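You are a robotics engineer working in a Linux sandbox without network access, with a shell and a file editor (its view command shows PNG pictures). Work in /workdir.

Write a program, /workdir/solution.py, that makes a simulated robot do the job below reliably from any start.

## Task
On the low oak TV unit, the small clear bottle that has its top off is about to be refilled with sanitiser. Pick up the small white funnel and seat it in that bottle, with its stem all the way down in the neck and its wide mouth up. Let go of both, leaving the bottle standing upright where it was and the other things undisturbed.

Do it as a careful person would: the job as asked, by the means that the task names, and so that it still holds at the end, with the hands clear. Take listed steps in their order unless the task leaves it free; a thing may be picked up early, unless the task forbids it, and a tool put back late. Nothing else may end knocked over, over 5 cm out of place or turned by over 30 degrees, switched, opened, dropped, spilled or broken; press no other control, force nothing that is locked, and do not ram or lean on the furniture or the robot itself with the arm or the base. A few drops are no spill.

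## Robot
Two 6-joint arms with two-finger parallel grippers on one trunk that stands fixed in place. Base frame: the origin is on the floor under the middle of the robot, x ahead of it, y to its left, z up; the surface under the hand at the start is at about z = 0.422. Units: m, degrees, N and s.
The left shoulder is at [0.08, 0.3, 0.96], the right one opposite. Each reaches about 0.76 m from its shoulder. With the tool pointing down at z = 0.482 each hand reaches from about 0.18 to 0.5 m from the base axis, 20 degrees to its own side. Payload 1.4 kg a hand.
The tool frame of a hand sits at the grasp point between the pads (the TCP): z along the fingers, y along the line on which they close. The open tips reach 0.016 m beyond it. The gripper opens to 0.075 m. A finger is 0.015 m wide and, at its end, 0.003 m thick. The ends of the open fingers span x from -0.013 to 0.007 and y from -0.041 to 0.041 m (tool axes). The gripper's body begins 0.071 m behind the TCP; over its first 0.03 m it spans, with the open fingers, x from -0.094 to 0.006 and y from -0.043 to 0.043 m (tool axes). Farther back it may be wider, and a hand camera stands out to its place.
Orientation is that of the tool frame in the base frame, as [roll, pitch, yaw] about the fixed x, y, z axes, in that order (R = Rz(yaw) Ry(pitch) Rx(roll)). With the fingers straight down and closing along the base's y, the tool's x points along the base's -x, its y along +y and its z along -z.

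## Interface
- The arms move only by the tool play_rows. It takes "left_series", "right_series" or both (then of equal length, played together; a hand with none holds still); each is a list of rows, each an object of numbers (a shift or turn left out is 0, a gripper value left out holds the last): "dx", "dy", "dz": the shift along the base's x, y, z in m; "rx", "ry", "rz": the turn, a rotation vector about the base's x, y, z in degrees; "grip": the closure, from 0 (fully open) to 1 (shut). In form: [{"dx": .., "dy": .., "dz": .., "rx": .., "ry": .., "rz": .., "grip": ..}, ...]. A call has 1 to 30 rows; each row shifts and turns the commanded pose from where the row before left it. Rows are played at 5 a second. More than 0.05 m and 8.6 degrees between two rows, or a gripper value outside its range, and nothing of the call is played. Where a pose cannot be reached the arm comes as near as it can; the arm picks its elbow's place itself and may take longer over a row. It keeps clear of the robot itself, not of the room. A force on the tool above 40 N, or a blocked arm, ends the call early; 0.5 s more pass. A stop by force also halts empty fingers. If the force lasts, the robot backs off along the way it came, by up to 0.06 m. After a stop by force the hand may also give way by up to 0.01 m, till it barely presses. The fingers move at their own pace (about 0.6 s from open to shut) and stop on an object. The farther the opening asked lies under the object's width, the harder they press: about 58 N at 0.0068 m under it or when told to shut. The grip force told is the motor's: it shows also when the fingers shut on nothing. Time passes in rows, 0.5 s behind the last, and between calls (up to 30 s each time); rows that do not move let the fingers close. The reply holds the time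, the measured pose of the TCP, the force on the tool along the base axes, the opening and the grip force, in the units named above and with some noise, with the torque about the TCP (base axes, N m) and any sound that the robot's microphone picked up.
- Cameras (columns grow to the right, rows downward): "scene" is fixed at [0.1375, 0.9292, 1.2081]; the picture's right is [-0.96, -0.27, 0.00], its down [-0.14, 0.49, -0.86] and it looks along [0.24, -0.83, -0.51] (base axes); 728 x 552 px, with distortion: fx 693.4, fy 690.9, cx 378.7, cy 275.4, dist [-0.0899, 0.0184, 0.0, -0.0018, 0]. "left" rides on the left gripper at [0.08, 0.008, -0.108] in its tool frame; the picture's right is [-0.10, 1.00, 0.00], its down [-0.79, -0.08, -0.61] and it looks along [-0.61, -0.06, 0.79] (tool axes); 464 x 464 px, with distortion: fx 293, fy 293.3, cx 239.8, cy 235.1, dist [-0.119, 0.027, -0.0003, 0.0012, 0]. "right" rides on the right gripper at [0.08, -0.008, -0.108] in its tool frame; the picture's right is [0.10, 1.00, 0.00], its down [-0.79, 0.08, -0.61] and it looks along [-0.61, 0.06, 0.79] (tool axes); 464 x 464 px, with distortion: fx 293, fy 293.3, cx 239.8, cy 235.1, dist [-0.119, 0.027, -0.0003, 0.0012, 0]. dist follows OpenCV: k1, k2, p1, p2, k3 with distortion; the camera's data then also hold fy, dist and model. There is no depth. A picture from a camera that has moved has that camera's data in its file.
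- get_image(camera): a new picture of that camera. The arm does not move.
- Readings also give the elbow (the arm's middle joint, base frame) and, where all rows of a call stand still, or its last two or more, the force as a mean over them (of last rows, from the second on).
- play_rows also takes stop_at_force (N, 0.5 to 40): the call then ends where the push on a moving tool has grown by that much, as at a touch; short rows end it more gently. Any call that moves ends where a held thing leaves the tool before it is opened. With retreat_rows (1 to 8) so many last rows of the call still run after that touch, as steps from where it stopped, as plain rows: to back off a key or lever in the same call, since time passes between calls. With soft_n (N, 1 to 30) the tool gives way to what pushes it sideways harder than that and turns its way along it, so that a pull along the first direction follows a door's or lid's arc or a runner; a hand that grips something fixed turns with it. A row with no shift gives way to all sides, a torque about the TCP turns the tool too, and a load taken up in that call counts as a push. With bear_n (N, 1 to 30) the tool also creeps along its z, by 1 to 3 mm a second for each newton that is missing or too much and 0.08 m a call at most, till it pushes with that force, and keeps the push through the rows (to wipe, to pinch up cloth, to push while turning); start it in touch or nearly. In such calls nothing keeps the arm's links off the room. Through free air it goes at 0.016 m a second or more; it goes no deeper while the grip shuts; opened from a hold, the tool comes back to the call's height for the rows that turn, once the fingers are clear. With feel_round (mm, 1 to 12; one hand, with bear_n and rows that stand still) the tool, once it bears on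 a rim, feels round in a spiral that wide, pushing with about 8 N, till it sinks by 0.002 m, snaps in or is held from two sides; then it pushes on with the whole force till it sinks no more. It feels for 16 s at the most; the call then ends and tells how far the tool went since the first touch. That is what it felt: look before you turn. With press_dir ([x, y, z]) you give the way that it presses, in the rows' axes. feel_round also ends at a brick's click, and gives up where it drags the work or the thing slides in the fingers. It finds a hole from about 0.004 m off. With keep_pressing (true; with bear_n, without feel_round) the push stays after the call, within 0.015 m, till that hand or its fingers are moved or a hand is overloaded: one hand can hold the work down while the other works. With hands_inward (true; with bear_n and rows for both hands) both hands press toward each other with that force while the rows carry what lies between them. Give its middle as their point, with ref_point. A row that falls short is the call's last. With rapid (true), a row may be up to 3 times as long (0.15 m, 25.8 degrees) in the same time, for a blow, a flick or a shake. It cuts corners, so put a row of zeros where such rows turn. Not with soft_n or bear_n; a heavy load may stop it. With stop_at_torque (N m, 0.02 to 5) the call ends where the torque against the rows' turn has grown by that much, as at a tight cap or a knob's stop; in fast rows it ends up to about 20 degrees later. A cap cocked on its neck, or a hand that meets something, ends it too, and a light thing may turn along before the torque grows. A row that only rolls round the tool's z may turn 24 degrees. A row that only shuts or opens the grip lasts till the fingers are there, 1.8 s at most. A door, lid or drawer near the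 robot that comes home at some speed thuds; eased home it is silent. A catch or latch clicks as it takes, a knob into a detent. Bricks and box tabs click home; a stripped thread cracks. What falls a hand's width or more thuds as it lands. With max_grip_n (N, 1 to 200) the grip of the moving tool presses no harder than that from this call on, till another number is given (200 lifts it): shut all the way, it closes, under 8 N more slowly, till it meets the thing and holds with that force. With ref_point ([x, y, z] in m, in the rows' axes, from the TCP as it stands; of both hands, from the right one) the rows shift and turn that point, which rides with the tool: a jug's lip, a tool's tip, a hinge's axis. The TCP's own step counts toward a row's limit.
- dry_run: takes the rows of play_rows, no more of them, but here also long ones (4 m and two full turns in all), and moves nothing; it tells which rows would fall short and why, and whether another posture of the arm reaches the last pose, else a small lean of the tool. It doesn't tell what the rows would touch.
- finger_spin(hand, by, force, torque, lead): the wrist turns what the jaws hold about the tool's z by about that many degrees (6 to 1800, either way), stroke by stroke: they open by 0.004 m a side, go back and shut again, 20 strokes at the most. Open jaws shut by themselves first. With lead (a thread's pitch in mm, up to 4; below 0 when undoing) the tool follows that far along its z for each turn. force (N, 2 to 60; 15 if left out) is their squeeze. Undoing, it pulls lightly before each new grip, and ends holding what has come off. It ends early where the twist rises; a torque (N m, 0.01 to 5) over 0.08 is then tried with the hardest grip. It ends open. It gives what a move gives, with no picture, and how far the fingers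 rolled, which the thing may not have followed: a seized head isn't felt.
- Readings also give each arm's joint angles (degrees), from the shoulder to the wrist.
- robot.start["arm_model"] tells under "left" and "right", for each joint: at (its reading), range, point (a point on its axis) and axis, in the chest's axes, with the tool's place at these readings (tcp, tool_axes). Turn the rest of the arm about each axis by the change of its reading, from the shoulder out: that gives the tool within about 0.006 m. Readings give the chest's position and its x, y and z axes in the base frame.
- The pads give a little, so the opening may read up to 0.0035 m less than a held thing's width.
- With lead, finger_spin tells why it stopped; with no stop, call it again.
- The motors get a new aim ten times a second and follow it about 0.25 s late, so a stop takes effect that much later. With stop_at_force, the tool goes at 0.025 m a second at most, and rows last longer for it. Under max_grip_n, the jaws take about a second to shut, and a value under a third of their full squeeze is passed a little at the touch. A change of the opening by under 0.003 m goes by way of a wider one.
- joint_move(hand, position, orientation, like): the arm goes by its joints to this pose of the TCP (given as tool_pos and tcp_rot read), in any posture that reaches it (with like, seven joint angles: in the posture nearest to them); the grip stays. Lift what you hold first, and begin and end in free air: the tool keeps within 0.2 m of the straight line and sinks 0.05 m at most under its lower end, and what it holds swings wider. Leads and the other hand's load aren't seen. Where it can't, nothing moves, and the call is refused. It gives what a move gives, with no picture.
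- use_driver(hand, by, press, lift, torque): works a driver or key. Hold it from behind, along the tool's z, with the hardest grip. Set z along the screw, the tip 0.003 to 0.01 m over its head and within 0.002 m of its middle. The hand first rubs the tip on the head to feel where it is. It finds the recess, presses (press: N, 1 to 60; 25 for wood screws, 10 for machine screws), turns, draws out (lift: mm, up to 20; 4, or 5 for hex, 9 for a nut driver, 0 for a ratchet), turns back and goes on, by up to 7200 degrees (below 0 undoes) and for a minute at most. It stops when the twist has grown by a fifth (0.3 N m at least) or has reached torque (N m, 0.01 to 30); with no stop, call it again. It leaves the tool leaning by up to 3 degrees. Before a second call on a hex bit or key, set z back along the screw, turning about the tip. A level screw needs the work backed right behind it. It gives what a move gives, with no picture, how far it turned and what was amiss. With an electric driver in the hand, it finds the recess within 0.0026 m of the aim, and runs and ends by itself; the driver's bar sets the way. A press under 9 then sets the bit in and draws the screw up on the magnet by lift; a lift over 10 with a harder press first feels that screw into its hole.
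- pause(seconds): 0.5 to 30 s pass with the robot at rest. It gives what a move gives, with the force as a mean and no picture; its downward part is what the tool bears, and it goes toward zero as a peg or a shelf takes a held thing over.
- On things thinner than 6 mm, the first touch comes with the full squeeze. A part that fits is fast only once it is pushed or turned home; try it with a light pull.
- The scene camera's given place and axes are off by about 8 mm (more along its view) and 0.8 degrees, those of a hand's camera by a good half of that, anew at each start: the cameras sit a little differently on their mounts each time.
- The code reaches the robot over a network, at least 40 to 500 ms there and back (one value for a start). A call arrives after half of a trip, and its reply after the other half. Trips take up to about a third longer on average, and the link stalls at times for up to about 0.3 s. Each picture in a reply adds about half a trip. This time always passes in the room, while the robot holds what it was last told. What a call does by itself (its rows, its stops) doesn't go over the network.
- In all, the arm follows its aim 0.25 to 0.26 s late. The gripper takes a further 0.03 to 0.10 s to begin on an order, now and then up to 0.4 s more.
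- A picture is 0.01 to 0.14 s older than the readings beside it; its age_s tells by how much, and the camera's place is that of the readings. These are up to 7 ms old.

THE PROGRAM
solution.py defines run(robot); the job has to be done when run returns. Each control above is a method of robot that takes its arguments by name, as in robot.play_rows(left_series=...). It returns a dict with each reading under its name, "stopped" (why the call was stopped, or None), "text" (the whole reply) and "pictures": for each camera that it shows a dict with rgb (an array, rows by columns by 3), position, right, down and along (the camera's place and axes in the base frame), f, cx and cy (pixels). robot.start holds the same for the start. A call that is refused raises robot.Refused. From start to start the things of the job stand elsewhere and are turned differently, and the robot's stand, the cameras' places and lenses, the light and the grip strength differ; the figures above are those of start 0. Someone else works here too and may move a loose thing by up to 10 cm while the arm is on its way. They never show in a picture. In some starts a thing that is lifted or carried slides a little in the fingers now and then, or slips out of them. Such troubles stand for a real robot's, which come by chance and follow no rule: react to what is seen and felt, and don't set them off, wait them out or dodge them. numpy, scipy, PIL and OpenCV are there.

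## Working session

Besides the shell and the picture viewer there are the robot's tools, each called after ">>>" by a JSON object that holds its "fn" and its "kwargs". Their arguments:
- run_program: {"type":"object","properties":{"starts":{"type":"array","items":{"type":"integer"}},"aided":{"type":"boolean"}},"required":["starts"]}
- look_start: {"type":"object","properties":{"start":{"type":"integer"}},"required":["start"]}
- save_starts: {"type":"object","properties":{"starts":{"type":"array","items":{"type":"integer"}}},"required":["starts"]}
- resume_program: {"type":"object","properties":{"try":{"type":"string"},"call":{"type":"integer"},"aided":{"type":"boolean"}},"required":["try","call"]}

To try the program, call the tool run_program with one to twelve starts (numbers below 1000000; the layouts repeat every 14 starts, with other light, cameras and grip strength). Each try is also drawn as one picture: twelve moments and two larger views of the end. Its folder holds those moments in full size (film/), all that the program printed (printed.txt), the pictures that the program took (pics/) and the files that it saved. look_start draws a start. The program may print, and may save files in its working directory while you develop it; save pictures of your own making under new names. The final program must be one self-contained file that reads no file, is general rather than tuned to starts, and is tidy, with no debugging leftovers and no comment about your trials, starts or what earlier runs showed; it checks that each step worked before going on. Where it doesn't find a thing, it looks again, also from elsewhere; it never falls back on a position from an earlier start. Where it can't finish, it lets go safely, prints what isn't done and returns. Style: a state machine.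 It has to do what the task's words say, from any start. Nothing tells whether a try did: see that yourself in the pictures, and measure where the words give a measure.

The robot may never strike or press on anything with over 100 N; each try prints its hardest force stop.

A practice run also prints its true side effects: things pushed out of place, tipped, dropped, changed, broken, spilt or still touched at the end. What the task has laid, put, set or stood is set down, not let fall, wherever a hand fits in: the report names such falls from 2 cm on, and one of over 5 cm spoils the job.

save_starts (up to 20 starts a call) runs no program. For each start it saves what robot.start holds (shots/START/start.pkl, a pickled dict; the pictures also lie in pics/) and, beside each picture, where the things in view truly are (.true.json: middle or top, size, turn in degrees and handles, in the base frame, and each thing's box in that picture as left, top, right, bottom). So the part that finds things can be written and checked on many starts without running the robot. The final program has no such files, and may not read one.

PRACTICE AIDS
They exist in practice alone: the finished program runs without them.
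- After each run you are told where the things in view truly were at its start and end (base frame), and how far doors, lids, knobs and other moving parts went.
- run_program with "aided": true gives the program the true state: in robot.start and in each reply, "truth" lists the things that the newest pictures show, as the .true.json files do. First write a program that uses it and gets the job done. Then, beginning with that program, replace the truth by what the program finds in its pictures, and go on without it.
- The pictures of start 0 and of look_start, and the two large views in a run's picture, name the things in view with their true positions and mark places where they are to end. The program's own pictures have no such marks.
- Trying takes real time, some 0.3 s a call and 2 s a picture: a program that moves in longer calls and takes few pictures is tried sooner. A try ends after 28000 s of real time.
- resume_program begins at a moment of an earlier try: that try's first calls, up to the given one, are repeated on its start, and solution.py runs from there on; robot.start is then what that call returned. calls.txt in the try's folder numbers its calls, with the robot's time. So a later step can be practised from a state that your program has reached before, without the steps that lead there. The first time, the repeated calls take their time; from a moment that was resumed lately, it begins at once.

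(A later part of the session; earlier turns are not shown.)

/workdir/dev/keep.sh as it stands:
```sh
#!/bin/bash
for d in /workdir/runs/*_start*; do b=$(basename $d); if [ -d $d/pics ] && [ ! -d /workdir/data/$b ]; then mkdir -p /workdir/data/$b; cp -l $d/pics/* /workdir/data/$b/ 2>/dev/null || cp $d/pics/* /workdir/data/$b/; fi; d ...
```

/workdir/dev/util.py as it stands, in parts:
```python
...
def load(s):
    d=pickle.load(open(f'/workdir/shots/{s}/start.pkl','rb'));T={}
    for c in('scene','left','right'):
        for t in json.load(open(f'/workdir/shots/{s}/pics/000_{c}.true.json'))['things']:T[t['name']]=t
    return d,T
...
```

>>> {"fn": "run_program", "kwargs": {"starts": [112,113,114,115,116,117,118,119,120,121,122,123]}}

```text
start 112: the program ran to its end; ended at 119 s after 58 calls; force stops 0; side effects: none; picture: runs/038_start112/film.png
truly, at the start (base frame, m): small funnel middle [0.536, 0.137, 0.445], turned -7.0 degrees; small white-topped spray bottle middle [0.486, -0.017, 0.467], turned -60.0 degrees; large black pump head middle [0.409, -0.158, 0.654], slid to -0.0 (shut 0.0, open 0.014); large black pump top middle [0.405, -0.163, 0.531], turned 165.0 degrees; large black-topped pump bottle middle [0.405, -0.163, 0.52], turned 165.0 degrees; small pink pump middle [0.565, -0.005, 0.533], slid to -0.0 (shut 0.0, open 0.006); pink spray button middle [0.623, 0.057, 0.533], slid to -0.0 (shut 0.0, open 0.005); clear spray cover middle [0.623, 0.057, 0.529], turned -35.0 degrees; pink spray top middle [0.623, 0.057, 0.475], turned -35.0 degrees; pink pump top middle [0.561, -0.001, 0.474], turned -41.0 degrees; small pink-topped spray bottle middle [0.623, 0.057, 0.467], turned -35.0 degrees; small pink-topped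 lotion bottle middle [0.561, -0.001, 0.467], turned -41.0 degrees
truly, at the end (base frame, m): small funnel middle [0.486, -0.017, 0.515], turned 1.0 degrees; small white-topped spray bottle middle [0.487, -0.017, 0.467], turned -60.0 degrees; large black pump head middle [0.409, -0.158, 0.654], slid to -0.0 (shut 0.0, open 0.014); large black pump top middle [0.405, -0.163, 0.531], turned 165.0 degrees; large black-topped pump bottle middle [0.405, -0.163, 0.52], turned 165.0 degrees
truly, parts that move: large black pump head slides from 0 (shut) to 14 (open) mm: -0 at the start, -0 to -0 on the way, -0 at the end; small pink pump slides from 0 (shut) to 6 (open) mm: -0 at the start, -0 to -0 on the way, -0 at the end; pink spray button slides from 0 (shut) to 5 (open) mm: -0 at the start, -0 to -0 on the way, -0 at the end; white spray button slides from 0 (shut) to 5 (open) mm: -0 at the start, -0 to -0 on the way, -0 at the end
Done: the funnel is seated in the bottle.

start 113: the program ran to its end; ended at 135 s after 61 calls; force stops 0; side effects: none; picture: runs/038_start113/film.png
truly, at the start (base frame, m): small funnel middle [0.474, 0.052, 0.445], turned 33.0 degrees; small white-topped spray bottle middle [0.354, -0.067, 0.467], turned 18.0 degrees; large black pump head middle [0.409, -0.158, 0.654], slid to -0.0 (shut 0.0, open 0.014); large black pump top middle [0.405, -0.163, 0.531], turned 165.0 degrees; large black-topped pump bottle middle [0.405, -0.163, 0.52], turned 165.0 degrees; small pink pump middle [0.565, -0.005, 0.533], slid to -0.0 (shut 0.0, open 0.006); pink spray button middle [0.623, 0.057, 0.533], slid to -0.0 (shut 0.0, open 0.005); clear spray cover middle [0.623, 0.057, 0.529], turned -35.0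 degrees; pink pump top middle [0.561, -0.001, 0.474], turned -41.0 degrees; pink spray top middle [0.623, 0.057, 0.475], turned -35.0 degrees; small pink-topped lotion bottle middle [0.561, -0.001, 0.467], turned -41.0 degrees; small pink-topped spray bottle middle [0.623, 0.057, 0.467], turned -35.0 degrees
truly, at the end (base frame, m): small funnel middle [0.354, -0.067, 0.515], turned 2.0 degrees; small white-topped spray bottle middle [0.354, -0.067, 0.467], turned 18.0 degrees; large black pump head middle [0.409, -0.158, 0.654], slid to -0.0 (shut 0.0, open 0.014); large black pump top middle [0.405, -0.163, 0.531], turned 165.0 degrees; large black-topped pump bottle middle [0.405, -0.163, 0.52], turned 165.0 degrees
truly, parts that move: large black pump head slides from 0 (shut) to 14 (open) mm: -0 at the start, -0 to -0 on the way, -0 at the end; small pink pump slides from 0 (shut) to 6 (open) mm: -0 at the start, -0 to -0 on the way, -0 at the end; pink spray button slides from 0 (shut) to 5 (open) mm: -0 at the start, -0 to -0 on the way, -0 at the end; white spray button slides from 0 (shut) to 5 (open) mm: -0 at the start, -0 to -0 on the way, -0 at the end
Done: the funnel is seated in the bottle.

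start 114: the program ran to its end; ended at 413 s after 107 calls; force stops 0; side effects: funnel tipped; picture: runs/038_start114/film.png
truly, at the start (base frame, m): small funnel middle [0.53, 0.112, 0.445], turned 147.0 degrees; small white-topped spray bottle middle [0.621, -0.085, 0.467], turned 98.0 degrees; large black pump head middle [0.409, -0.158, 0.654], slid to -0.0 (shut 0.0, open 0.014); large black pump top middle [0.405, -0.163, 0.531], turned 165.0 degrees; large black-topped pump bottle middle [0.405, -0.163, 0.52], turned 165.0 degrees; small pink pump middle [0.565, -0.005, 0.533], slid to -0.0 (shut 0.0, open 0.006); pink pump top middle [0.561, -0.001, 0.474], turned -41.0 degrees; small pink-topped lotion bottle middle [0.561, -0.001, 0.467], turned -41.0 degrees; pink spray button middle [0.623, 0.057, 0.533], slid to -0.0 (shut 0.0, open 0.005); clear spray cover middle [0.623, 0.057, 0.529], turned -35.0 degrees; pink spray top middle [0.623, 0.057, 0.475], turned -35.0 degrees; small pink-topped spray bottle middle [0.623, 0.057, 0.467], turned -35.0 degrees
truly, at the end (base frame, m): small funnel middle [0.624, 0.132, 0.435], turned 59.0 degrees; small white-topped spray bottle middle [0.621, -0.085, 0.467], turned 98.0 degrees; large black pump head middle [0.409, -0.158, 0.654], slid to -0.0 (shut 0.0, open 0.014); large black pump top middle [0.405, -0.163, 0.531], turned 165.0 degrees; large black-topped pump bottle middle [0.405, -0.163, 0.52], turned 165.0 degrees
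truly, parts that move: large black pump head slides from 0 (shut) to 14 (open) mm: -0 at the start, -0 to -0 on the way, -0 at the end; small pink pump slides from 0 (shut) to 6 (open) mm: -0 at the start, -0 to -0 on the way, -0 at the end; pink spray button slides from 0 (shut) to 5 (open) mm: -0 at the start, -0 to -0 on the way, -0 at the end; white spray button slides from 0 (shut) to 5 (open) mm: -0 at the start, -0 to -0 on the way, -0 at the end
Not done: the funnel is not seated in the bottle, as no hand can take it there.

start 115: the program ran to its end; ended at 156 s after 61 calls; force stops 0; side effects: none; picture: runs/038_start115/film.png
truly, at the start (base frame, m): small funnel middle [0.511, -0.025, 0.445], turned -47.0 degrees; small white-topped spray bottle middle [0.435, 0.063, 0.467], turned -90.0 degrees; large black pump head middle [0.409, -0.158, 0.654], slid to -0.0 (shut 0.0, open 0.014); large black pump top middle [0.405, -0.163, 0.531], turned 165.0 degrees; large black-topped pump bottle middle [0.405, -0.163, 0.52], turned 165.0 degrees; small pink pump middle [0.565, -0.005, 0.533], slid to -0.0 (shut 0.0, open 0.006); pink pump top middle [0.561, -0.001, 0.474], turned -41.0 degrees; small pink-topped lotion bottle middle [0.561, -0.001, 0.467], turned -41.0 degrees; pink spray top middle [0.623, 0.057, 0.475], turned -35.0 degrees; small pink-topped spray bottle middle [0.623, 0.057, 0.467], turned -35.0 degrees
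truly, at the end (base frame, m): small funnel middle [0.435, 0.063, 0.515], turned 2.0 degrees; small white-topped spray bottle middle [0.435, 0.063, 0.467], turned -90.0 degrees; large black pump head middle [0.409, -0.158, 0.654], slid to -0.0 (shut 0.0, open 0.014); large black pump top middle [0.405, -0.163, 0.531], turned 165.0 degrees; large black-topped pump bottle middle [0.405, -0.163, 0.52], turned 165.0 degrees
truly, parts that move: large black pump head slides from 0 (shut) to 14 (open) mm: -0 at the start, -0 to -0 on the way, -0 at the end; small pink pump slides from 0 (shut) to 6 (open) mm: -0 at the start, -0 to -0 on the way, -0 at the end; pink spray button slides from 0 (shut) to 5 (open) mm: -0 at the start, -0 to -0 on the way, -0 at the end; white spray button slides from 0 (shut) to 5 (open) mm: -0 at the start, -0 to -0 on the way, -0 at the end
Done: the funnel is seated in the bottle.

start 116: the program ran to its end; ended at 128 s after 56 calls; force stops 0; side effects: none; picture: runs/038_start116/film.png
truly, at the start (base frame, m): small funnel middle [0.589, 0.19, 0.445], turned -132.0 degrees; small white-topped spray bottle middle [0.453, -0.035, 0.467], turned -133.0 degrees; large black pump head middle [0.409, -0.158, 0.654], slid to -0.0 (shut 0.0, open 0.014); large black pump top middle [0.405, -0.163, 0.531], turned 165.0 degrees; large black-topped pump bottle middle [0.405, -0.163, 0.52], turned 165.0 degrees; small pink pump middle [0.565, -0.005, 0.533], slid to -0.0 (shut 0.0, open 0.006); pink pump top middle [0.561, -0.001, 0.474], turned -41.0 degrees; pink spray button middle [0.623, 0.057, 0.533], slid to -0.0 (shut 0.0, open 0.005); small pink-topped lotion bottle middle [0.561, -0.001, 0.467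], turned -41.0 degrees; pink spray top middle [0.623, 0.057, 0.475], turned -35.0 degrees; small pink-topped spray bottle middle [0.623, 0.057, 0.467], turned -35.0 degrees
truly, at the end (base frame, m): small funnel middle [0.452, -0.035, 0.515], turned -180.0 degrees; small white-topped spray bottle middle [0.453, -0.035, 0.467], turned -133.0 degrees; large black pump head middle [0.409, -0.158, 0.654], slid to -0.0 (shut 0.0, open 0.014); large black pump top middle [0.405, -0.163, 0.531], turned 165.0 degrees; large black-topped pump bottle middle [0.405, -0.163, 0.52], turned 165.0 degrees
truly, parts that move: large black pump head slides from 0 (shut) to 14 (open) mm: -0 at the start, -0 to -0 on the way, -0 at the end; small pink pump slides from 0 (shut) to 6 (open) mm: -0 at the start, -0 to -0 on the way, -0 at the end; pink spray button slides from 0 (shut) to 5 (open) mm: -0 at the start, -0 to -0 on the way, -0 at the end; white spray button slides from 0 (shut) to 5 (open) mm: -0 at the start, -0 to -0 on the way, -0 at the end
Done: the funnel is seated in the bottle.

start 117: the program ran to its end; ended at 145 s after 62 calls; force stops 0; side effects: none; picture: runs/038_start117/film.png
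truly, at the start (base frame, m): small funnel middle [0.444, 0.035, 0.445], turned 91.0 degrees; small white-topped spray bottle middle [0.541, -0.094, 0.467], turned 49.0 degrees; large black pump head middle [0.373, -0.193, 0.654], slid to -0.0 (shut 0.0, open 0.014); large black pump top middle [0.37, -0.199, 0.531], turned 165.0 degrees; large black-topped pump bottle middle [0.37, -0.199, 0.52], turned 165.0 degrees; small pink pump middle [0.529, -0.04, 0.533], slid to -0.0 (shut 0.0, open 0.006); pink spray button middle [0.587, 0.022, 0.533], slid to -0.0 (shut 0.0, open 0.005); clear spray cover middle [0.587, 0.022, 0.529], turned -35.0 degrees; pink pump top middle [0.525, -0.037, 0.474], turned -41.0 degrees; pink spray top middle [0.587, 0.022, 0.475], turned -35.0 degrees; small pink-topped lotion bottle middle [0.525, -0.037, 0.467], turned -41.0 degrees; small pink-topped spray bottle middle [0.587, 0.022, 0.467], turned -35.0 degrees
truly, at the end (base frame, m): small funnel middle [0.541, -0.094, 0.515], turned 159.0 degrees; small white-topped spray bottle middle [0.541, -0.094, 0.467], turned 49.0 degrees; large black pump head middle [0.373, -0.193, 0.654], slid to -0.0 (shut 0.0, open 0.014); large black pump top middle [0.37, -0.199, 0.531], turned 165.0 degrees; large black-topped pump bottle middle [0.37, -0.199, 0.52], turned 165.0 degrees
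truly, parts that move: large black pump head slides from 0 (shut) to 14 (open) mm: -0 at the start, -0 to -0 on the way, -0 at the end; small pink pump slides from 0 (shut) to 6 (open) mm: -0 at the start, -0 to -0 on the way, -0 at the end; pink spray button slides from 0 (shut) to 5 (open) mm: -0 at the start, -0 to -0 on the way, -0 at the end; white spray button slides from 0 (shut) to 5 (open) mm: -0 at the start, -0 to -0 on the way, -0 at the end
Done: the funnel is seated in the bottle.

start 118: the program ran to its end; ended at 312 s after 118 calls; force stops 0; side effects: none; picture: runs/038_start118/film.png
truly, at the start (base frame, m): small funnel middle [0.473, 0.064, 0.445], turned 59.0 degrees; small white-topped spray bottle middle [0.414, -0.107, 0.467], turned -81.0 degrees; large black pump head middle [0.373, -0.193, 0.654], slid to -0.0 (shut 0.0, open 0.014); large black pump top middle [0.37, -0.199, 0.531], turned 165.0 degrees; large black-topped pump bottle middle [0.37, -0.199, 0.52], turned 165.0 degrees; small pink pump middle [0.529, -0.04, 0.533], slid to -0.0 (shut 0.0, open 0.006); pink spray button middle [0.587, 0.022, 0.533], slid to -0.0 (shut 0.0, open 0.005); clear spray cover middle [0.587, 0.022, 0.529], turned -35.0 degrees; pink pump top middle [0.525, -0.037, 0.474], turned -41.0 degrees; pink spray top middle [0.587, 0.022, 0.475], turned -35.0 degrees; small pink-topped lotion bottle middle [0.525, -0.037, 0.467], turned -41.0 degrees; small pink-topped spray bottle middle [0.587, 0.022, 0.467], turned -35.0 degrees
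truly, at the end (base frame, m): small funnel middle [0.414, -0.107, 0.515], turned -58.0 degrees; small white-topped spray bottle middle [0.414, -0.107, 0.467], turned -81.0 degrees; large black pump head middle [0.373, -0.193, 0.654], slid to -0.0 (shut 0.0, open 0.014); large black pump top middle [0.37, -0.199, 0.531], turned 165.0 degrees; large black-topped pump bottle middle [0.37, -0.199, 0.52], turned 165.0 degrees; small pink pump middle [0.529, -0.04, 0.533], slid to -0.0 (shut 0.0, open 0.006)
truly, parts that move: large black pump head slides from 0 (shut) to 14 (open) mm: -0 at the start, -0 to -0 on the way, -0 at the end; small pink pump slides from 0 (shut) to 6 (open) mm: -0 at the start, -0 to -0 on the way, -0 at the end; pink spray button slides from 0 (shut) to 5 (open) mm: -0 at the start, -0 to -0 on the way, -0 at the end; white spray button slides from 0 (shut) to 5 (open) mm: -0 at the start, -0 to -0 on the way, -0 at the end
Done: the funnel is seated in the bottle.

start 119: the program ran to its end; ended at 138 s after 61 calls; force stops 0; side effects: none; picture: runs/038_start119/film.png
truly, at the start (base frame, m): small funnel middle [0.602, 0.188, 0.445], turned -130.0 degrees; small white-topped spray bottle middle [0.499, 0.015, 0.467], turned -10.0 degrees; large black pump head middle [0.409, -0.158, 0.654], slid to -0.0 (shut 0.0, open 0.014); large black pump top middle [0.405, -0.163, 0.531], turned 165.0 degrees; large black-topped pump bottle middle [0.405, -0.163, 0.52], turned 165.0 degrees; small pink pump middle [0.565, -0.005, 0.533], slid to -0.0 (shut 0.0, open 0.006); pink pump top middle [0.561, -0.001, 0.474], turned -41.0 degrees; pink spray button middle [0.623, 0.057, 0.533], slid to -0.0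 (shut 0.0, open 0.005); clear spray cover middle [0.623, 0.057, 0.529], turned -35.0 degrees; small pink-topped lotion bottle middle [0.561, -0.001, 0.467], turned -41.0 degrees; pink spray top middle [0.623, 0.057, 0.475], turned -35.0 degrees
truly, at the end (base frame, m): small funnel middle [0.498, 0.015, 0.515], turned -137.0 degrees; small white-topped spray bottle middle [0.499, 0.015, 0.467], turned -10.0 degrees; large black pump head middle [0.409, -0.158, 0.654], slid to -0.0 (shut 0.0, open 0.014); large black pump top middle [0.405, -0.163, 0.531], turned 165.0 degrees; large black-topped pump bottle middle [0.405, -0.163, 0.52], turned 165.0 degrees
truly, parts that move: large black pump head slides from 0 (shut) to 14 (open) mm: -0 at the start, -0 to -0 on the way, -0 at the end; small pink pump slides from 0 (shut) to 6 (open) mm: -0 at the start, -0 to -0 on the way, -0 at the end; pink spray button slides from 0 (shut) to 5 (open) mm: -0 at the start, -0 to -0 on the way, -0 at the end; white spray button slides from 0 (shut) to 5 (open) mm: -0 at the start, -0 to -0 on the way, -0 at the end
Done: the funnel is seated in the bottle.

start 120: the program ran to its end; ended at 423 s after 175 calls; force stops 0; side effects: none; picture: runs/038_start120/film.png
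truly, at the start (base frame, m): small funnel middle [0.423, -0.023, 0.445], turned -144.0 degrees; small white-topped spray bottle middle [0.557, -0.091, 0.467], turned -59.0 degrees; large black pump head middle [0.373, -0.193, 0.654], slid to -0.0 (shut 0.0, open 0.014); large black pump top middle [0.37, -0.199, 0.531], turned 165.0 degrees; large black-topped pump bottle middle [0.37, -0.199, 0.52], turned 165.0 degrees; small pink pump middle [0.529, -0.04, 0.533], slid to -0.0 (shut 0.0, open 0.006); pink spray button middle [0.587, 0.022, 0.533], slid to -0.0 (shut 0.0, open 0.005); clear spray cover middle [0.587, 0.022, 0.529], turned -35.0 degrees; pink pump top middle [0.525, -0.037, 0.474], turned -41.0 degrees; pink spray top middle [0.587, 0.022, 0.475], turned -35.0 degrees; small pink-topped lotion bottle middle [0.525, -0.037, 0.467], turned -41.0 degrees; small pink-topped spray bottle middle [0.587, 0.022, 0.467], turned -35.0 degrees; white spray button middle [0.69, 0.057, 0.432], slid to -0.0 (shut 0.0, open 0.005); clear spray cover middle [0.693, 0.054, 0.432], turned -135.0 degrees
truly, at the end (base frame, m): small funnel middle [0.556, -0.091, 0.515], turned -158.0 degrees; small white-topped spray bottle middle [0.556, -0.091, 0.467], turned -58.0 degrees; large black pump head middle [0.373, -0.193, 0.654], slid to -0.0 (shut 0.0, open 0.014); large black pump top middle [0.37, -0.199, 0.531], turned 165.0 degrees; large black-topped pump bottle middle [0.37, -0.199, 0.52], turned 165.0 degrees
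truly, parts that move: large black pump head slides from 0 (shut) to 14 (open) mm: -0 at the start, -0 to -0 on the way, -0 at the end; small pink pump slides from 0 (shut) to 6 (open) mm: -0 at the start, -0 to -0 on the way, -0 at the end; pink spray button slides from 0 (shut) to 5 (open) mm: -0 at the start, -0 to -0 on the way, -0 at the end; white spray button slides from 0 (shut) to 5 (open) mm: -0 at the start, -0 to -0 on the way, -0 at the end
Done: the funnel is seated in the bottle.

start 121: the program ran to its end; ended at 131 s after 74 calls; force stops 0; side effects: none; picture: runs/038_start121/film.png
truly, at the start (base frame, m): small funnel middle [0.56, 0.16, 0.445], turned -67.0 degrees; small white-topped spray bottle middle [0.477, 0.087, 0.467], turned 123.0 degrees; large black pump head middle [0.444, -0.123, 0.654], slid to -0.0 (shut 0.0, open 0.014); large black pump top middle [0.441, -0.128, 0.531], turned 165.0 degrees; large black-topped pump bottle middle [0.441, -0.128, 0.52], turned 165.0 degrees; small pink pump middle [0.6, 0.031, 0.533], slid to -0.0 (shut 0.0, open 0.006); pink pump top middle [0.596, 0.034, 0.474], turned -41.0 degrees; small pink-topped lotion bottle middle [0.596, 0.034, 0.467], turned -41.0 degrees; pink spray button middle [0.658, 0.092, 0.533], slid to -0.0 (shut 0.0, open 0.005); clear spray cover middle [0.658, 0.092, 0.529], turned -35.0 degrees; pink spray top middle [0.658, 0.092, 0.475], turned -35.0 degrees; small pink-topped spray bottle middle [0.658, 0.092, 0.467], turned -35.0 degrees
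truly, at the end (base frame, m): small funnel middle [0.477, 0.087, 0.515], turned -39.0 degrees; small white-topped spray bottle middle [0.477, 0.087, 0.467], turned 123.0 degrees; large black pump head middle [0.444, -0.123, 0.654], slid to -0.0 (shut 0.0, open 0.014); large black pump top middle [0.441, -0.128, 0.531], turned 165.0 degrees; large black-topped pump bottle middle [0.441, -0.128, 0.52], turned 165.0 degrees
truly, parts that move: large black pump head slides from 0 (shut) to 14 (open) mm: -0 at the start, -0 to -0 on the way, -0 at the end; small pink pump slides from 0 (shut) to 6 (open) mm: -0 at the start, -0 to -0 on the way, -0 at the end; pink spray button slides from 0 (shut) to 5 (open) mm: -0 at the start, -0 to -0 on the way, -0 at the end; white spray button slides from 0 (shut) to 5 (open) mm: -0 at the start, -0 to -0 on the way, -0 at the end
Done: the funnel is seated in the bottle.

start 122: the program ran to its end; ended at 148 s after 66 calls; force stops 0; side effects: none; picture: runs/038_start122/film.png
truly, at the start (base frame, m): small funnel middle [0.545, 0.07, 0.445], turned 173.0 degrees; small white-topped spray bottle middle [0.452, -0.163, 0.467], turned 140.0 degrees; large black pump head middle [0.409, -0.229, 0.654], slid to -0.0 (shut 0.0, open 0.014); large black pump top middle [0.405, -0.234, 0.531], turned 165.0 degrees; large black-topped pump bottle middle [0.405, -0.234, 0.52], turned 165.0 degrees; small pink pump middle [0.565, -0.075, 0.533], slid to -0.0 (shut 0.0, open 0.006); pink spray button middle [0.623, -0.014, 0.533], slid to -0.0 (shut 0.0, open 0.005); clear spray cover middle [0.623, -0.014, 0.529], turned -35.0 degrees; pink pump top middle [0.561, -0.072, 0.474], turned -41.0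 degrees; pink spray top middle [0.623, -0.014, 0.475], turned -35.0 degrees; small pink-topped lotion bottle middle [0.561, -0.072, 0.467], turned -41.0 degrees; small pink-topped spray bottle middle [0.623, -0.014, 0.467], turned -35.0 degrees
truly, at the end (base frame, m): small funnel middle [0.452, -0.163, 0.515], turned 146.0 degrees; small white-topped spray bottle middle [0.452, -0.163, 0.467], turned 140.0 degrees; large black pump head middle [0.409, -0.229, 0.654], slid to -0.0 (shut 0.0, open 0.014); large black pump top middle [0.405, -0.234, 0.531], turned 165.0 degrees; large black-topped pump bottle middle [0.405, -0.234, 0.52], turned 165.0 degrees; small pink pump middle [0.565, -0.075, 0.533], slid to -0.0 (shut 0.0, open 0.006)
truly, parts that move: large black pump head slides from 0 (shut) to 14 (open) mm: -0 at the start, -0 to -0 on the way, -0 at the end; small pink pump slides from 0 (shut) to 6 (open) mm: -0 at the start, -0 to -0 on the way, -0 at the end; pink spray button slides from 0 (shut) to 5 (open) mm: -0 at the start, -0 to -0 on the way, -0 at the end; white spray button slides from 0 (shut) to 5 (open) mm: -0 at the start, -0 to -0 on the way, -0 at the end
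Done: the funnel is seated in the bottle.

start 123: the program ran to its end; ended at 390 s after 162 calls; force stops 0; side effects: none; picture: runs/038_start123/film.png
truly, at the start (base frame, m): small funnel middle [0.426, 0.028, 0.445], turned -70.0 degrees; small white-topped spray bottle middle [0.626, -0.129, 0.467], turned -176.0 degrees; large black pump head middle [0.409, -0.158, 0.654], slid to -0.0 (shut 0.0, open 0.014); large black pump top middle [0.405, -0.163, 0.531], turned 165.0 degrees; large black-topped pump bottle middle [0.405, -0.163, 0.52], turned 165.0 degrees; small pink pump middle [0.565, -0.005, 0.533], slid to -0.0 (shut 0.0, open 0.006); pink spray button middle [0.623, 0.057, 0.533], slid to -0.0 (shut 0.0, open 0.005); clear spray cover middle [0.623, 0.057, 0.529], turned -35.0 degrees; pink pump top middle [0.561, -0.001, 0.474], turned -41.0 degrees; pink spray top middle [0.623, 0.057, 0.475], turned -35.0 degrees; small pink-topped lotion bottle middle [0.561, -0.001, 0.467], turned -41.0 degrees; small pink-topped spray bottle middle [0.623, 0.057, 0.467], turned -35.0 degrees
truly, at the end (base frame, m): small funnel middle [0.626, -0.129, 0.515], turned -88.0 degrees; small white-topped spray bottle middle [0.626, -0.129, 0.467], turned -176.0 degrees; large black pump head middle [0.409, -0.158, 0.654], slid to -0.0 (shut 0.0, open 0.014); large black pump top middle [0.405, -0.163, 0.531], turned 165.0 degrees; large black-topped pump bottle middle [0.405, -0.163, 0.52], turned 165.0 degrees
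truly, parts that move: large black pump head slides from 0 (shut) to 14 (open) mm: -0 at the start, -0 to -0 on the way, -0 at the end; small pink pump slides from 0 (shut) to 6 (open) mm: -0 at the start, -0 to -0 on the way, -0 at the end; pink spray button slides from 0 (shut) to 5 (open) mm: -0 at the start, -0 to -0 on the way, -0 at the end; white spray button slides from 0 (shut) to 5 (open) mm: -0 at the start, -0 to -0 on the way, -0 at the end
Done: the funnel is seated in the bottle.
```

View /workdir/runs/038_start114/film.png

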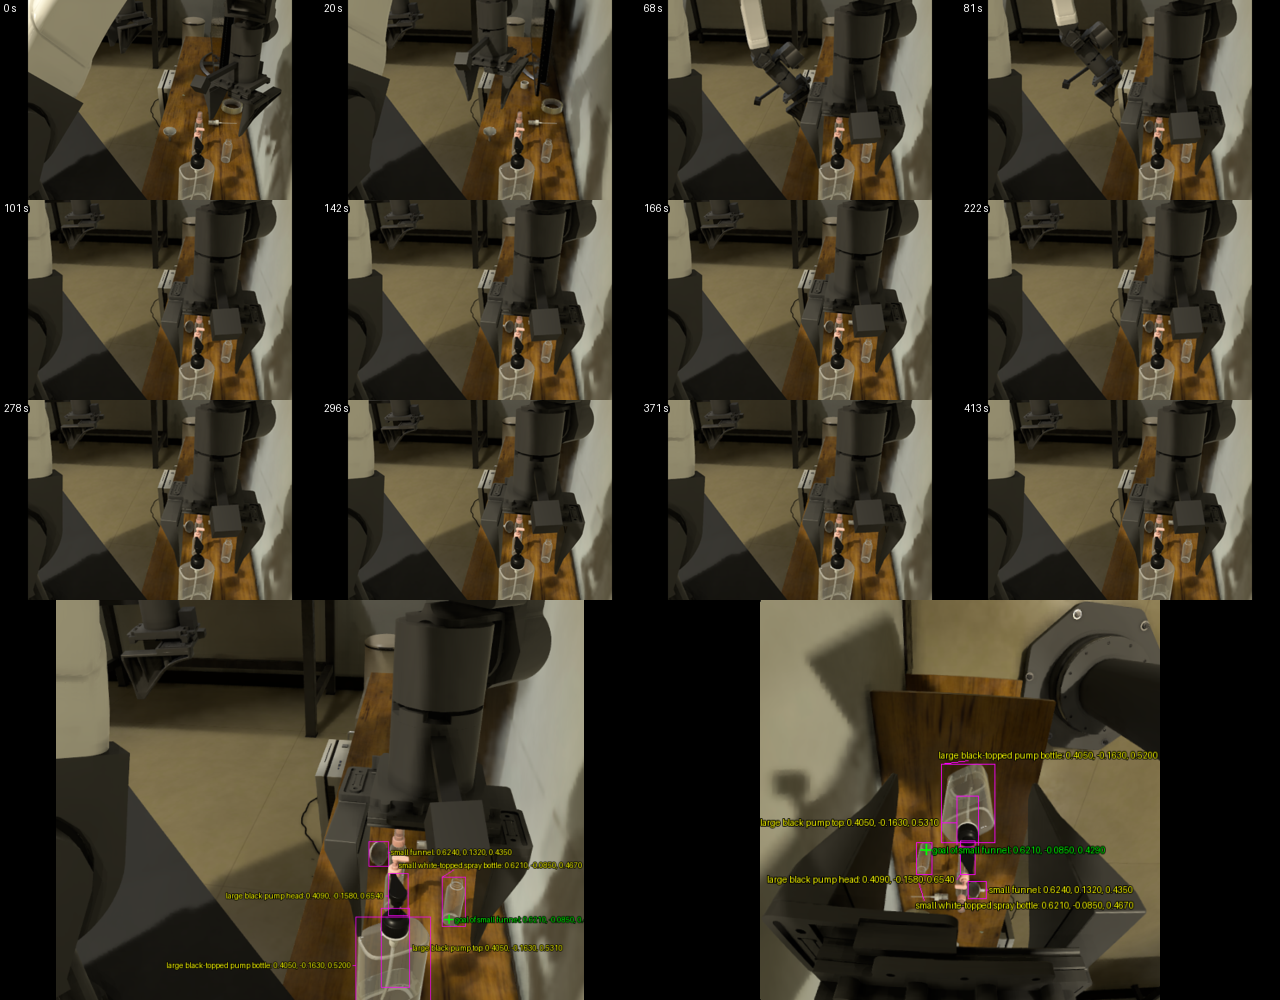

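```bash
cd /workdir && bash dev/keep.sh; ls runs/038_start114 data/038_start114 | tr '\n' ' '; head -45 runs/038_start114/calls.txt | cut -c1-100
```

```text
data/038_start114: 000_left.json 000_left.png 000_right.json 000_right.png 000_scene.json 000_scene.png 003_left.json 003_left.png 007_right.json 007_right.png 010_left.json 010_left.png 014_right.json 014_right.png 016_scene.json 016_scene.png 019_left.json 019_left.png 024_left.json 024_left.png 032_left.json 032_left.png 035_right.json 035_right.png 037_left.json 037_left.png 041_right.json 041_right.png 044_scene.json 044_scene.png 047_left.json 047_left.png 049_right.json 049_right.png 051_left.json 051_left.png 055_right.json 055_right.png 059_left.json 059_left.png 063_right.json 063_right.png 065_scene.json 065_scene.png 068_left.json 068_left.png 070_right.json 070_right.png 072_left.json 072_left.png 076_right.json 076_right.png 079_left.json 079_left.png 083_right.json 083_right.png 085_scene.json 085_scene.png 088_left.json 088_left.png 090_right.json 090_right.png 092_left.json 092_left.png 095_right.json 095_right.png 099_left.json 099_left.png 102_right.json 102_right.png 105_scene.json 105_scene.png 108_left.json 108_left.png 110_left.json 110_left.png 112_right.json 112_right.png 114_left.json 114_left.png 118_right.json 118_right.png 121_left.json 121_left.png 124_right.json 124_right.png 127_scene.json 127_scene.png 130_left.json 130_left.png  runs/038_start114: calls.txt film film.png pics printed.txt solution.py 1 0.9 s joint_move
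2 3.6 s play_rows
3 3.7 s get_image
4 5.1 s joint_move
5 8.7 s play_rows
6 8.8 s get_image
7 12.5 s play_rows
8 12.7 s get_image
9 16.5 s play_rows
10 19.5 s play_rows
11 19.7 s get_image
12 23.4 s play_rows
13 23.5 s get_image
14 58.0 s play_rows
15 58.1 s get_image
16 68.3 s play_rows
17 71.0 s play_rows
18 72.5 s play_rows
19 72.6 s get_image
20 74.3 s play_rows
21 76.2 s play_rows
22 79.0 s play_rows
23 80.6 s play_rows
24 84.5 s play_rows
25 84.6 s get_image
26 86.2 s play_rows
27 86.3 s get_image
28 90.0 s play_rows
29 90.1 s get_image
30 93.9 s play_rows
31 97.0 s play_rows
32 97.1 s get_image
33 100.8 s play_rows
34 100.9 s get_image
35 132.2 s play_rows
36 132.3 s get_image
37 133.9 s play_rows
38 134.1 s get_image
39 137.9 s play_rows
40 138.0 s get_image
41 141.8 s play_rows
42 144.8 s play_rows
43 144.9 s get_image
44 148.4 s play_rows
45 152.2 s play_rows
```

```bash
cd /workdir/data/038_start114 && python3 - <<'E'
import cv2,json,numpy as np
ims=[cv2.imread(f)[::-1,::-1] for f in ('019_left.png','024_left.png','037_left.png')]
cv2.imwrite('/tmp/v114.png',np.hstack(ims))
for f in ('019_left','024_left'): d=json.load(open(f+'.json')); print({k:d[k] for k in d if k in('position','along')})
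E
```

```text
{'position': [0.3837, 0.1948, 0.5884], 'along': [0.8152, -0.5144, -0.2661]}
{'position': [0.3979, 0.206, 0.579], 'along': [0.7647, -0.5809, -0.279]}
```

View /tmp/v114.png

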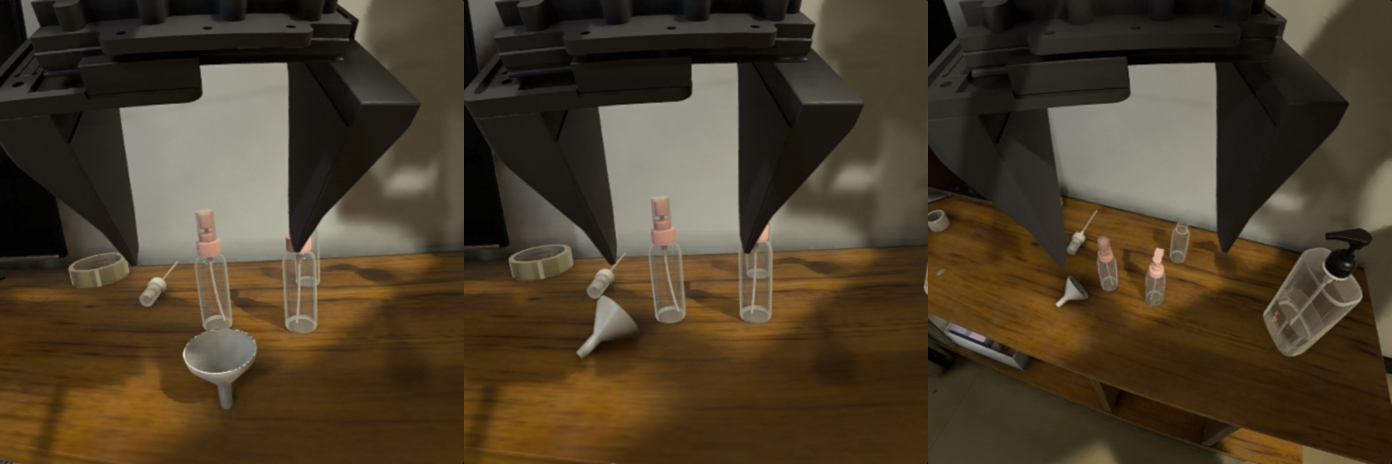

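```bash
cd /workdir/dev && cp ../solution.py old/final_v3.py && rm -rf old/src_v3 && cp -r ../src old/src_v3 && cat resume.py && grep -n "def lattice" -A4 ../src/a_head.py && grep -n "def bearing" -A3 ../src/a_head.py && grep -n "def lying" -A5 ../src/*.py && grep -n "is_tug" ../src/*.py hook.py | cut -c1-140; grep -n "track F\|find_near F\|^==" ../runs/036_start86/trace.txt | head -30 | cut -c1-150; ls ../runs | grep "start37"
```

```text
_run2 = run
def run(robot):
    if "arm_model" not in robot.start or len(robot.start.get("pictures") or {}) < 3:
        base = _pk.load(open("/workdir/shots/3/start.pkl", "rb")) if "arm_model" not in robot.start else robot.start
        start = dict(base)
        start["pictures"] = {c: robot.get_image(camera=c)["pictures"][c] for c in ("left", "right", "scene")}
        start.update({k: v for k, v in robot.pause(seconds=0.5).items() if k != "pictures"})
        class R:
            def __getattr__(self, n): return getattr(robot, n)
        r = R(); r.start = start; robot_ = r
    else:
        robot_ = robot
    _run2(robot_)
71:def lattice(*axes):
72-    return np.stack(np.meshgrid(*axes, indexing="ij"), -1).reshape(-1, len(axes))
73-
74-
75-def along_lines(corners, count):
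56:def bearing(angle):
57-    return np.stack([np.cos(angle), np.sin(angle), np.zeros_like(angle)], -1)
58-
59-
../src/c_scan.py:11:def lying(angle):
../src/c_scan.py-12-    return Pose(UP * (TABLE_Z + FUNNEL_RADIUS * np.cos(LYING)),
../src/c_scan.py-13-                bearing(angle) * np.cos(LYING) + UP * np.sin(LYING))
../src/c_scan.py-14-
../src/c_scan.py-15-
../src/c_scan.py-16-def scan(view, shape, stances, area=TABLE_AREA, least=0.55, on_wood=True):
../src/f_plan.py:16:Leg = namedtuple("Leg", "arm grip target is_tug", defaults=[False])
../src/g_job.py:357:        if self.leg.is_tug:
hook.py:33:        _say("  plan", l and (l.arm.name, "T" if l.is_tug else "A" if l.grip.opening > .06 else "C" if l.grip.opening < .02 else 
1:== survey call 0 t=0 left [407.2 226.6 793.3] gap 75.0 held None
9:== choose call 13 t=23 left [311.8 329.3 799.6] gap 75.0 held None
12:== approach call 13 t=23 left [311.8 329.3 799.6] gap 75.0 held None
14:  #15 find_near F 0.92 [527.3 109.9 457.6][1.2 1.8] d[2.7 -5.7 -11.9]  TF[530, 112, 445] t0 TB[621, -85] t0
15:== reach call 15 t=58 left [495.3 132.0 548.7] gap 75.0 held None
20:  #19 track F 0.93 [529.3 112.1 457.2][0.3 0.3] d[0.1 -0.5 -0.4]  TF[530, 112, 445] t0 TB[621, -85] t0
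22:  #21 track F 0.12 [534.0 111.6 454.5][-2.0 0.0] d[4.2 -0.9 -2.8]  TF[625, 123, 435] t67 TB[621, -85] t0
23:== recover call 21 t=74 left [512.8 122.8 503.5] gap 61.2 held None
26:== survey call 25 t=82 left [487.3 138.1 578.5] gap 75.1 held None
34:== choose call 36 t=103 left [310.7 329.5 799.8] gap 75.1 held None
36:== survey call 36 t=103 left [310.7 329.5 799.8] gap 75.1 held None
48:== choose call 53 t=168 left [312.1 330.6 800.9] gap 75.1 held None
50:== survey call 53 t=168 left [312.1 330.6 800.9] gap 75.1 held None
62:== choose call 70 t=233 left [311.4 328.1 800.1] gap 75.1 held None
64:== approach call 70 t=233 left [311.4 328.1 800.1] gap 75.1 held None
66:  #72 find_near F 0.88 [627.6 99.3 432.3]<yaw -105 tilt 66> d[-3.1 -6.0 -11.8]  TF[625, 123, 435] t67 TB[621, -85] t0
67:== reach call 72 t=268 left [569.5 119.6 538.9] gap 75.1 held None
69:== choose call 72 t=268 left [569.5 119.6 538.9] gap 75.1 held None
71:== survey call 72 t=268 left [569.5 119.6 538.9] gap 75.1 held None
83:== choose call 89 t=308 left [310.8 329.5 800.8] gap 75.1 held None
85:== approach call 89 t=308 left [310.8 329.5 800.8] gap 75.1 held None
87:  #91 find_near F 0.86 [626.6 102.2 433.3]<yaw -105 tilt 67> d[-3.7 -2.8 -10.9]  TF[625, 123, 435] t67 TB[621, -85] t0
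88:== reach call 91 t=343 left [567.6 116.3 534.8] gap 75.1 held None
90:== choose call 91 t=343 left [567.6 116.3 534.8] gap 75.1 held None
92:== survey call 91 t=343 left [567.6 116.3 534.8] gap 75.1 held None
104:== choose call 108 t=383 left [310.4 327.8 800.8] gap 75.1 held None
107:== approach call 108 t=383 left [310.4 327.8 800.8] gap 75.1 held None
109:  #110 find_near F 0.81 [628.0 100.3 431.0]<yaw -105 tilt 67> d[-2.2 -5.6 -13.2]  TF[625, 123, 435] t67 TB[621, -85] t0
110:== reach call 110 t=418 left [577.9 121.2 535.2] gap 75.1 held None
112:== choose call 110 t=418 left [577.9 121.2 535.2] gap 75.1 held None
021_start37
022_start37
```

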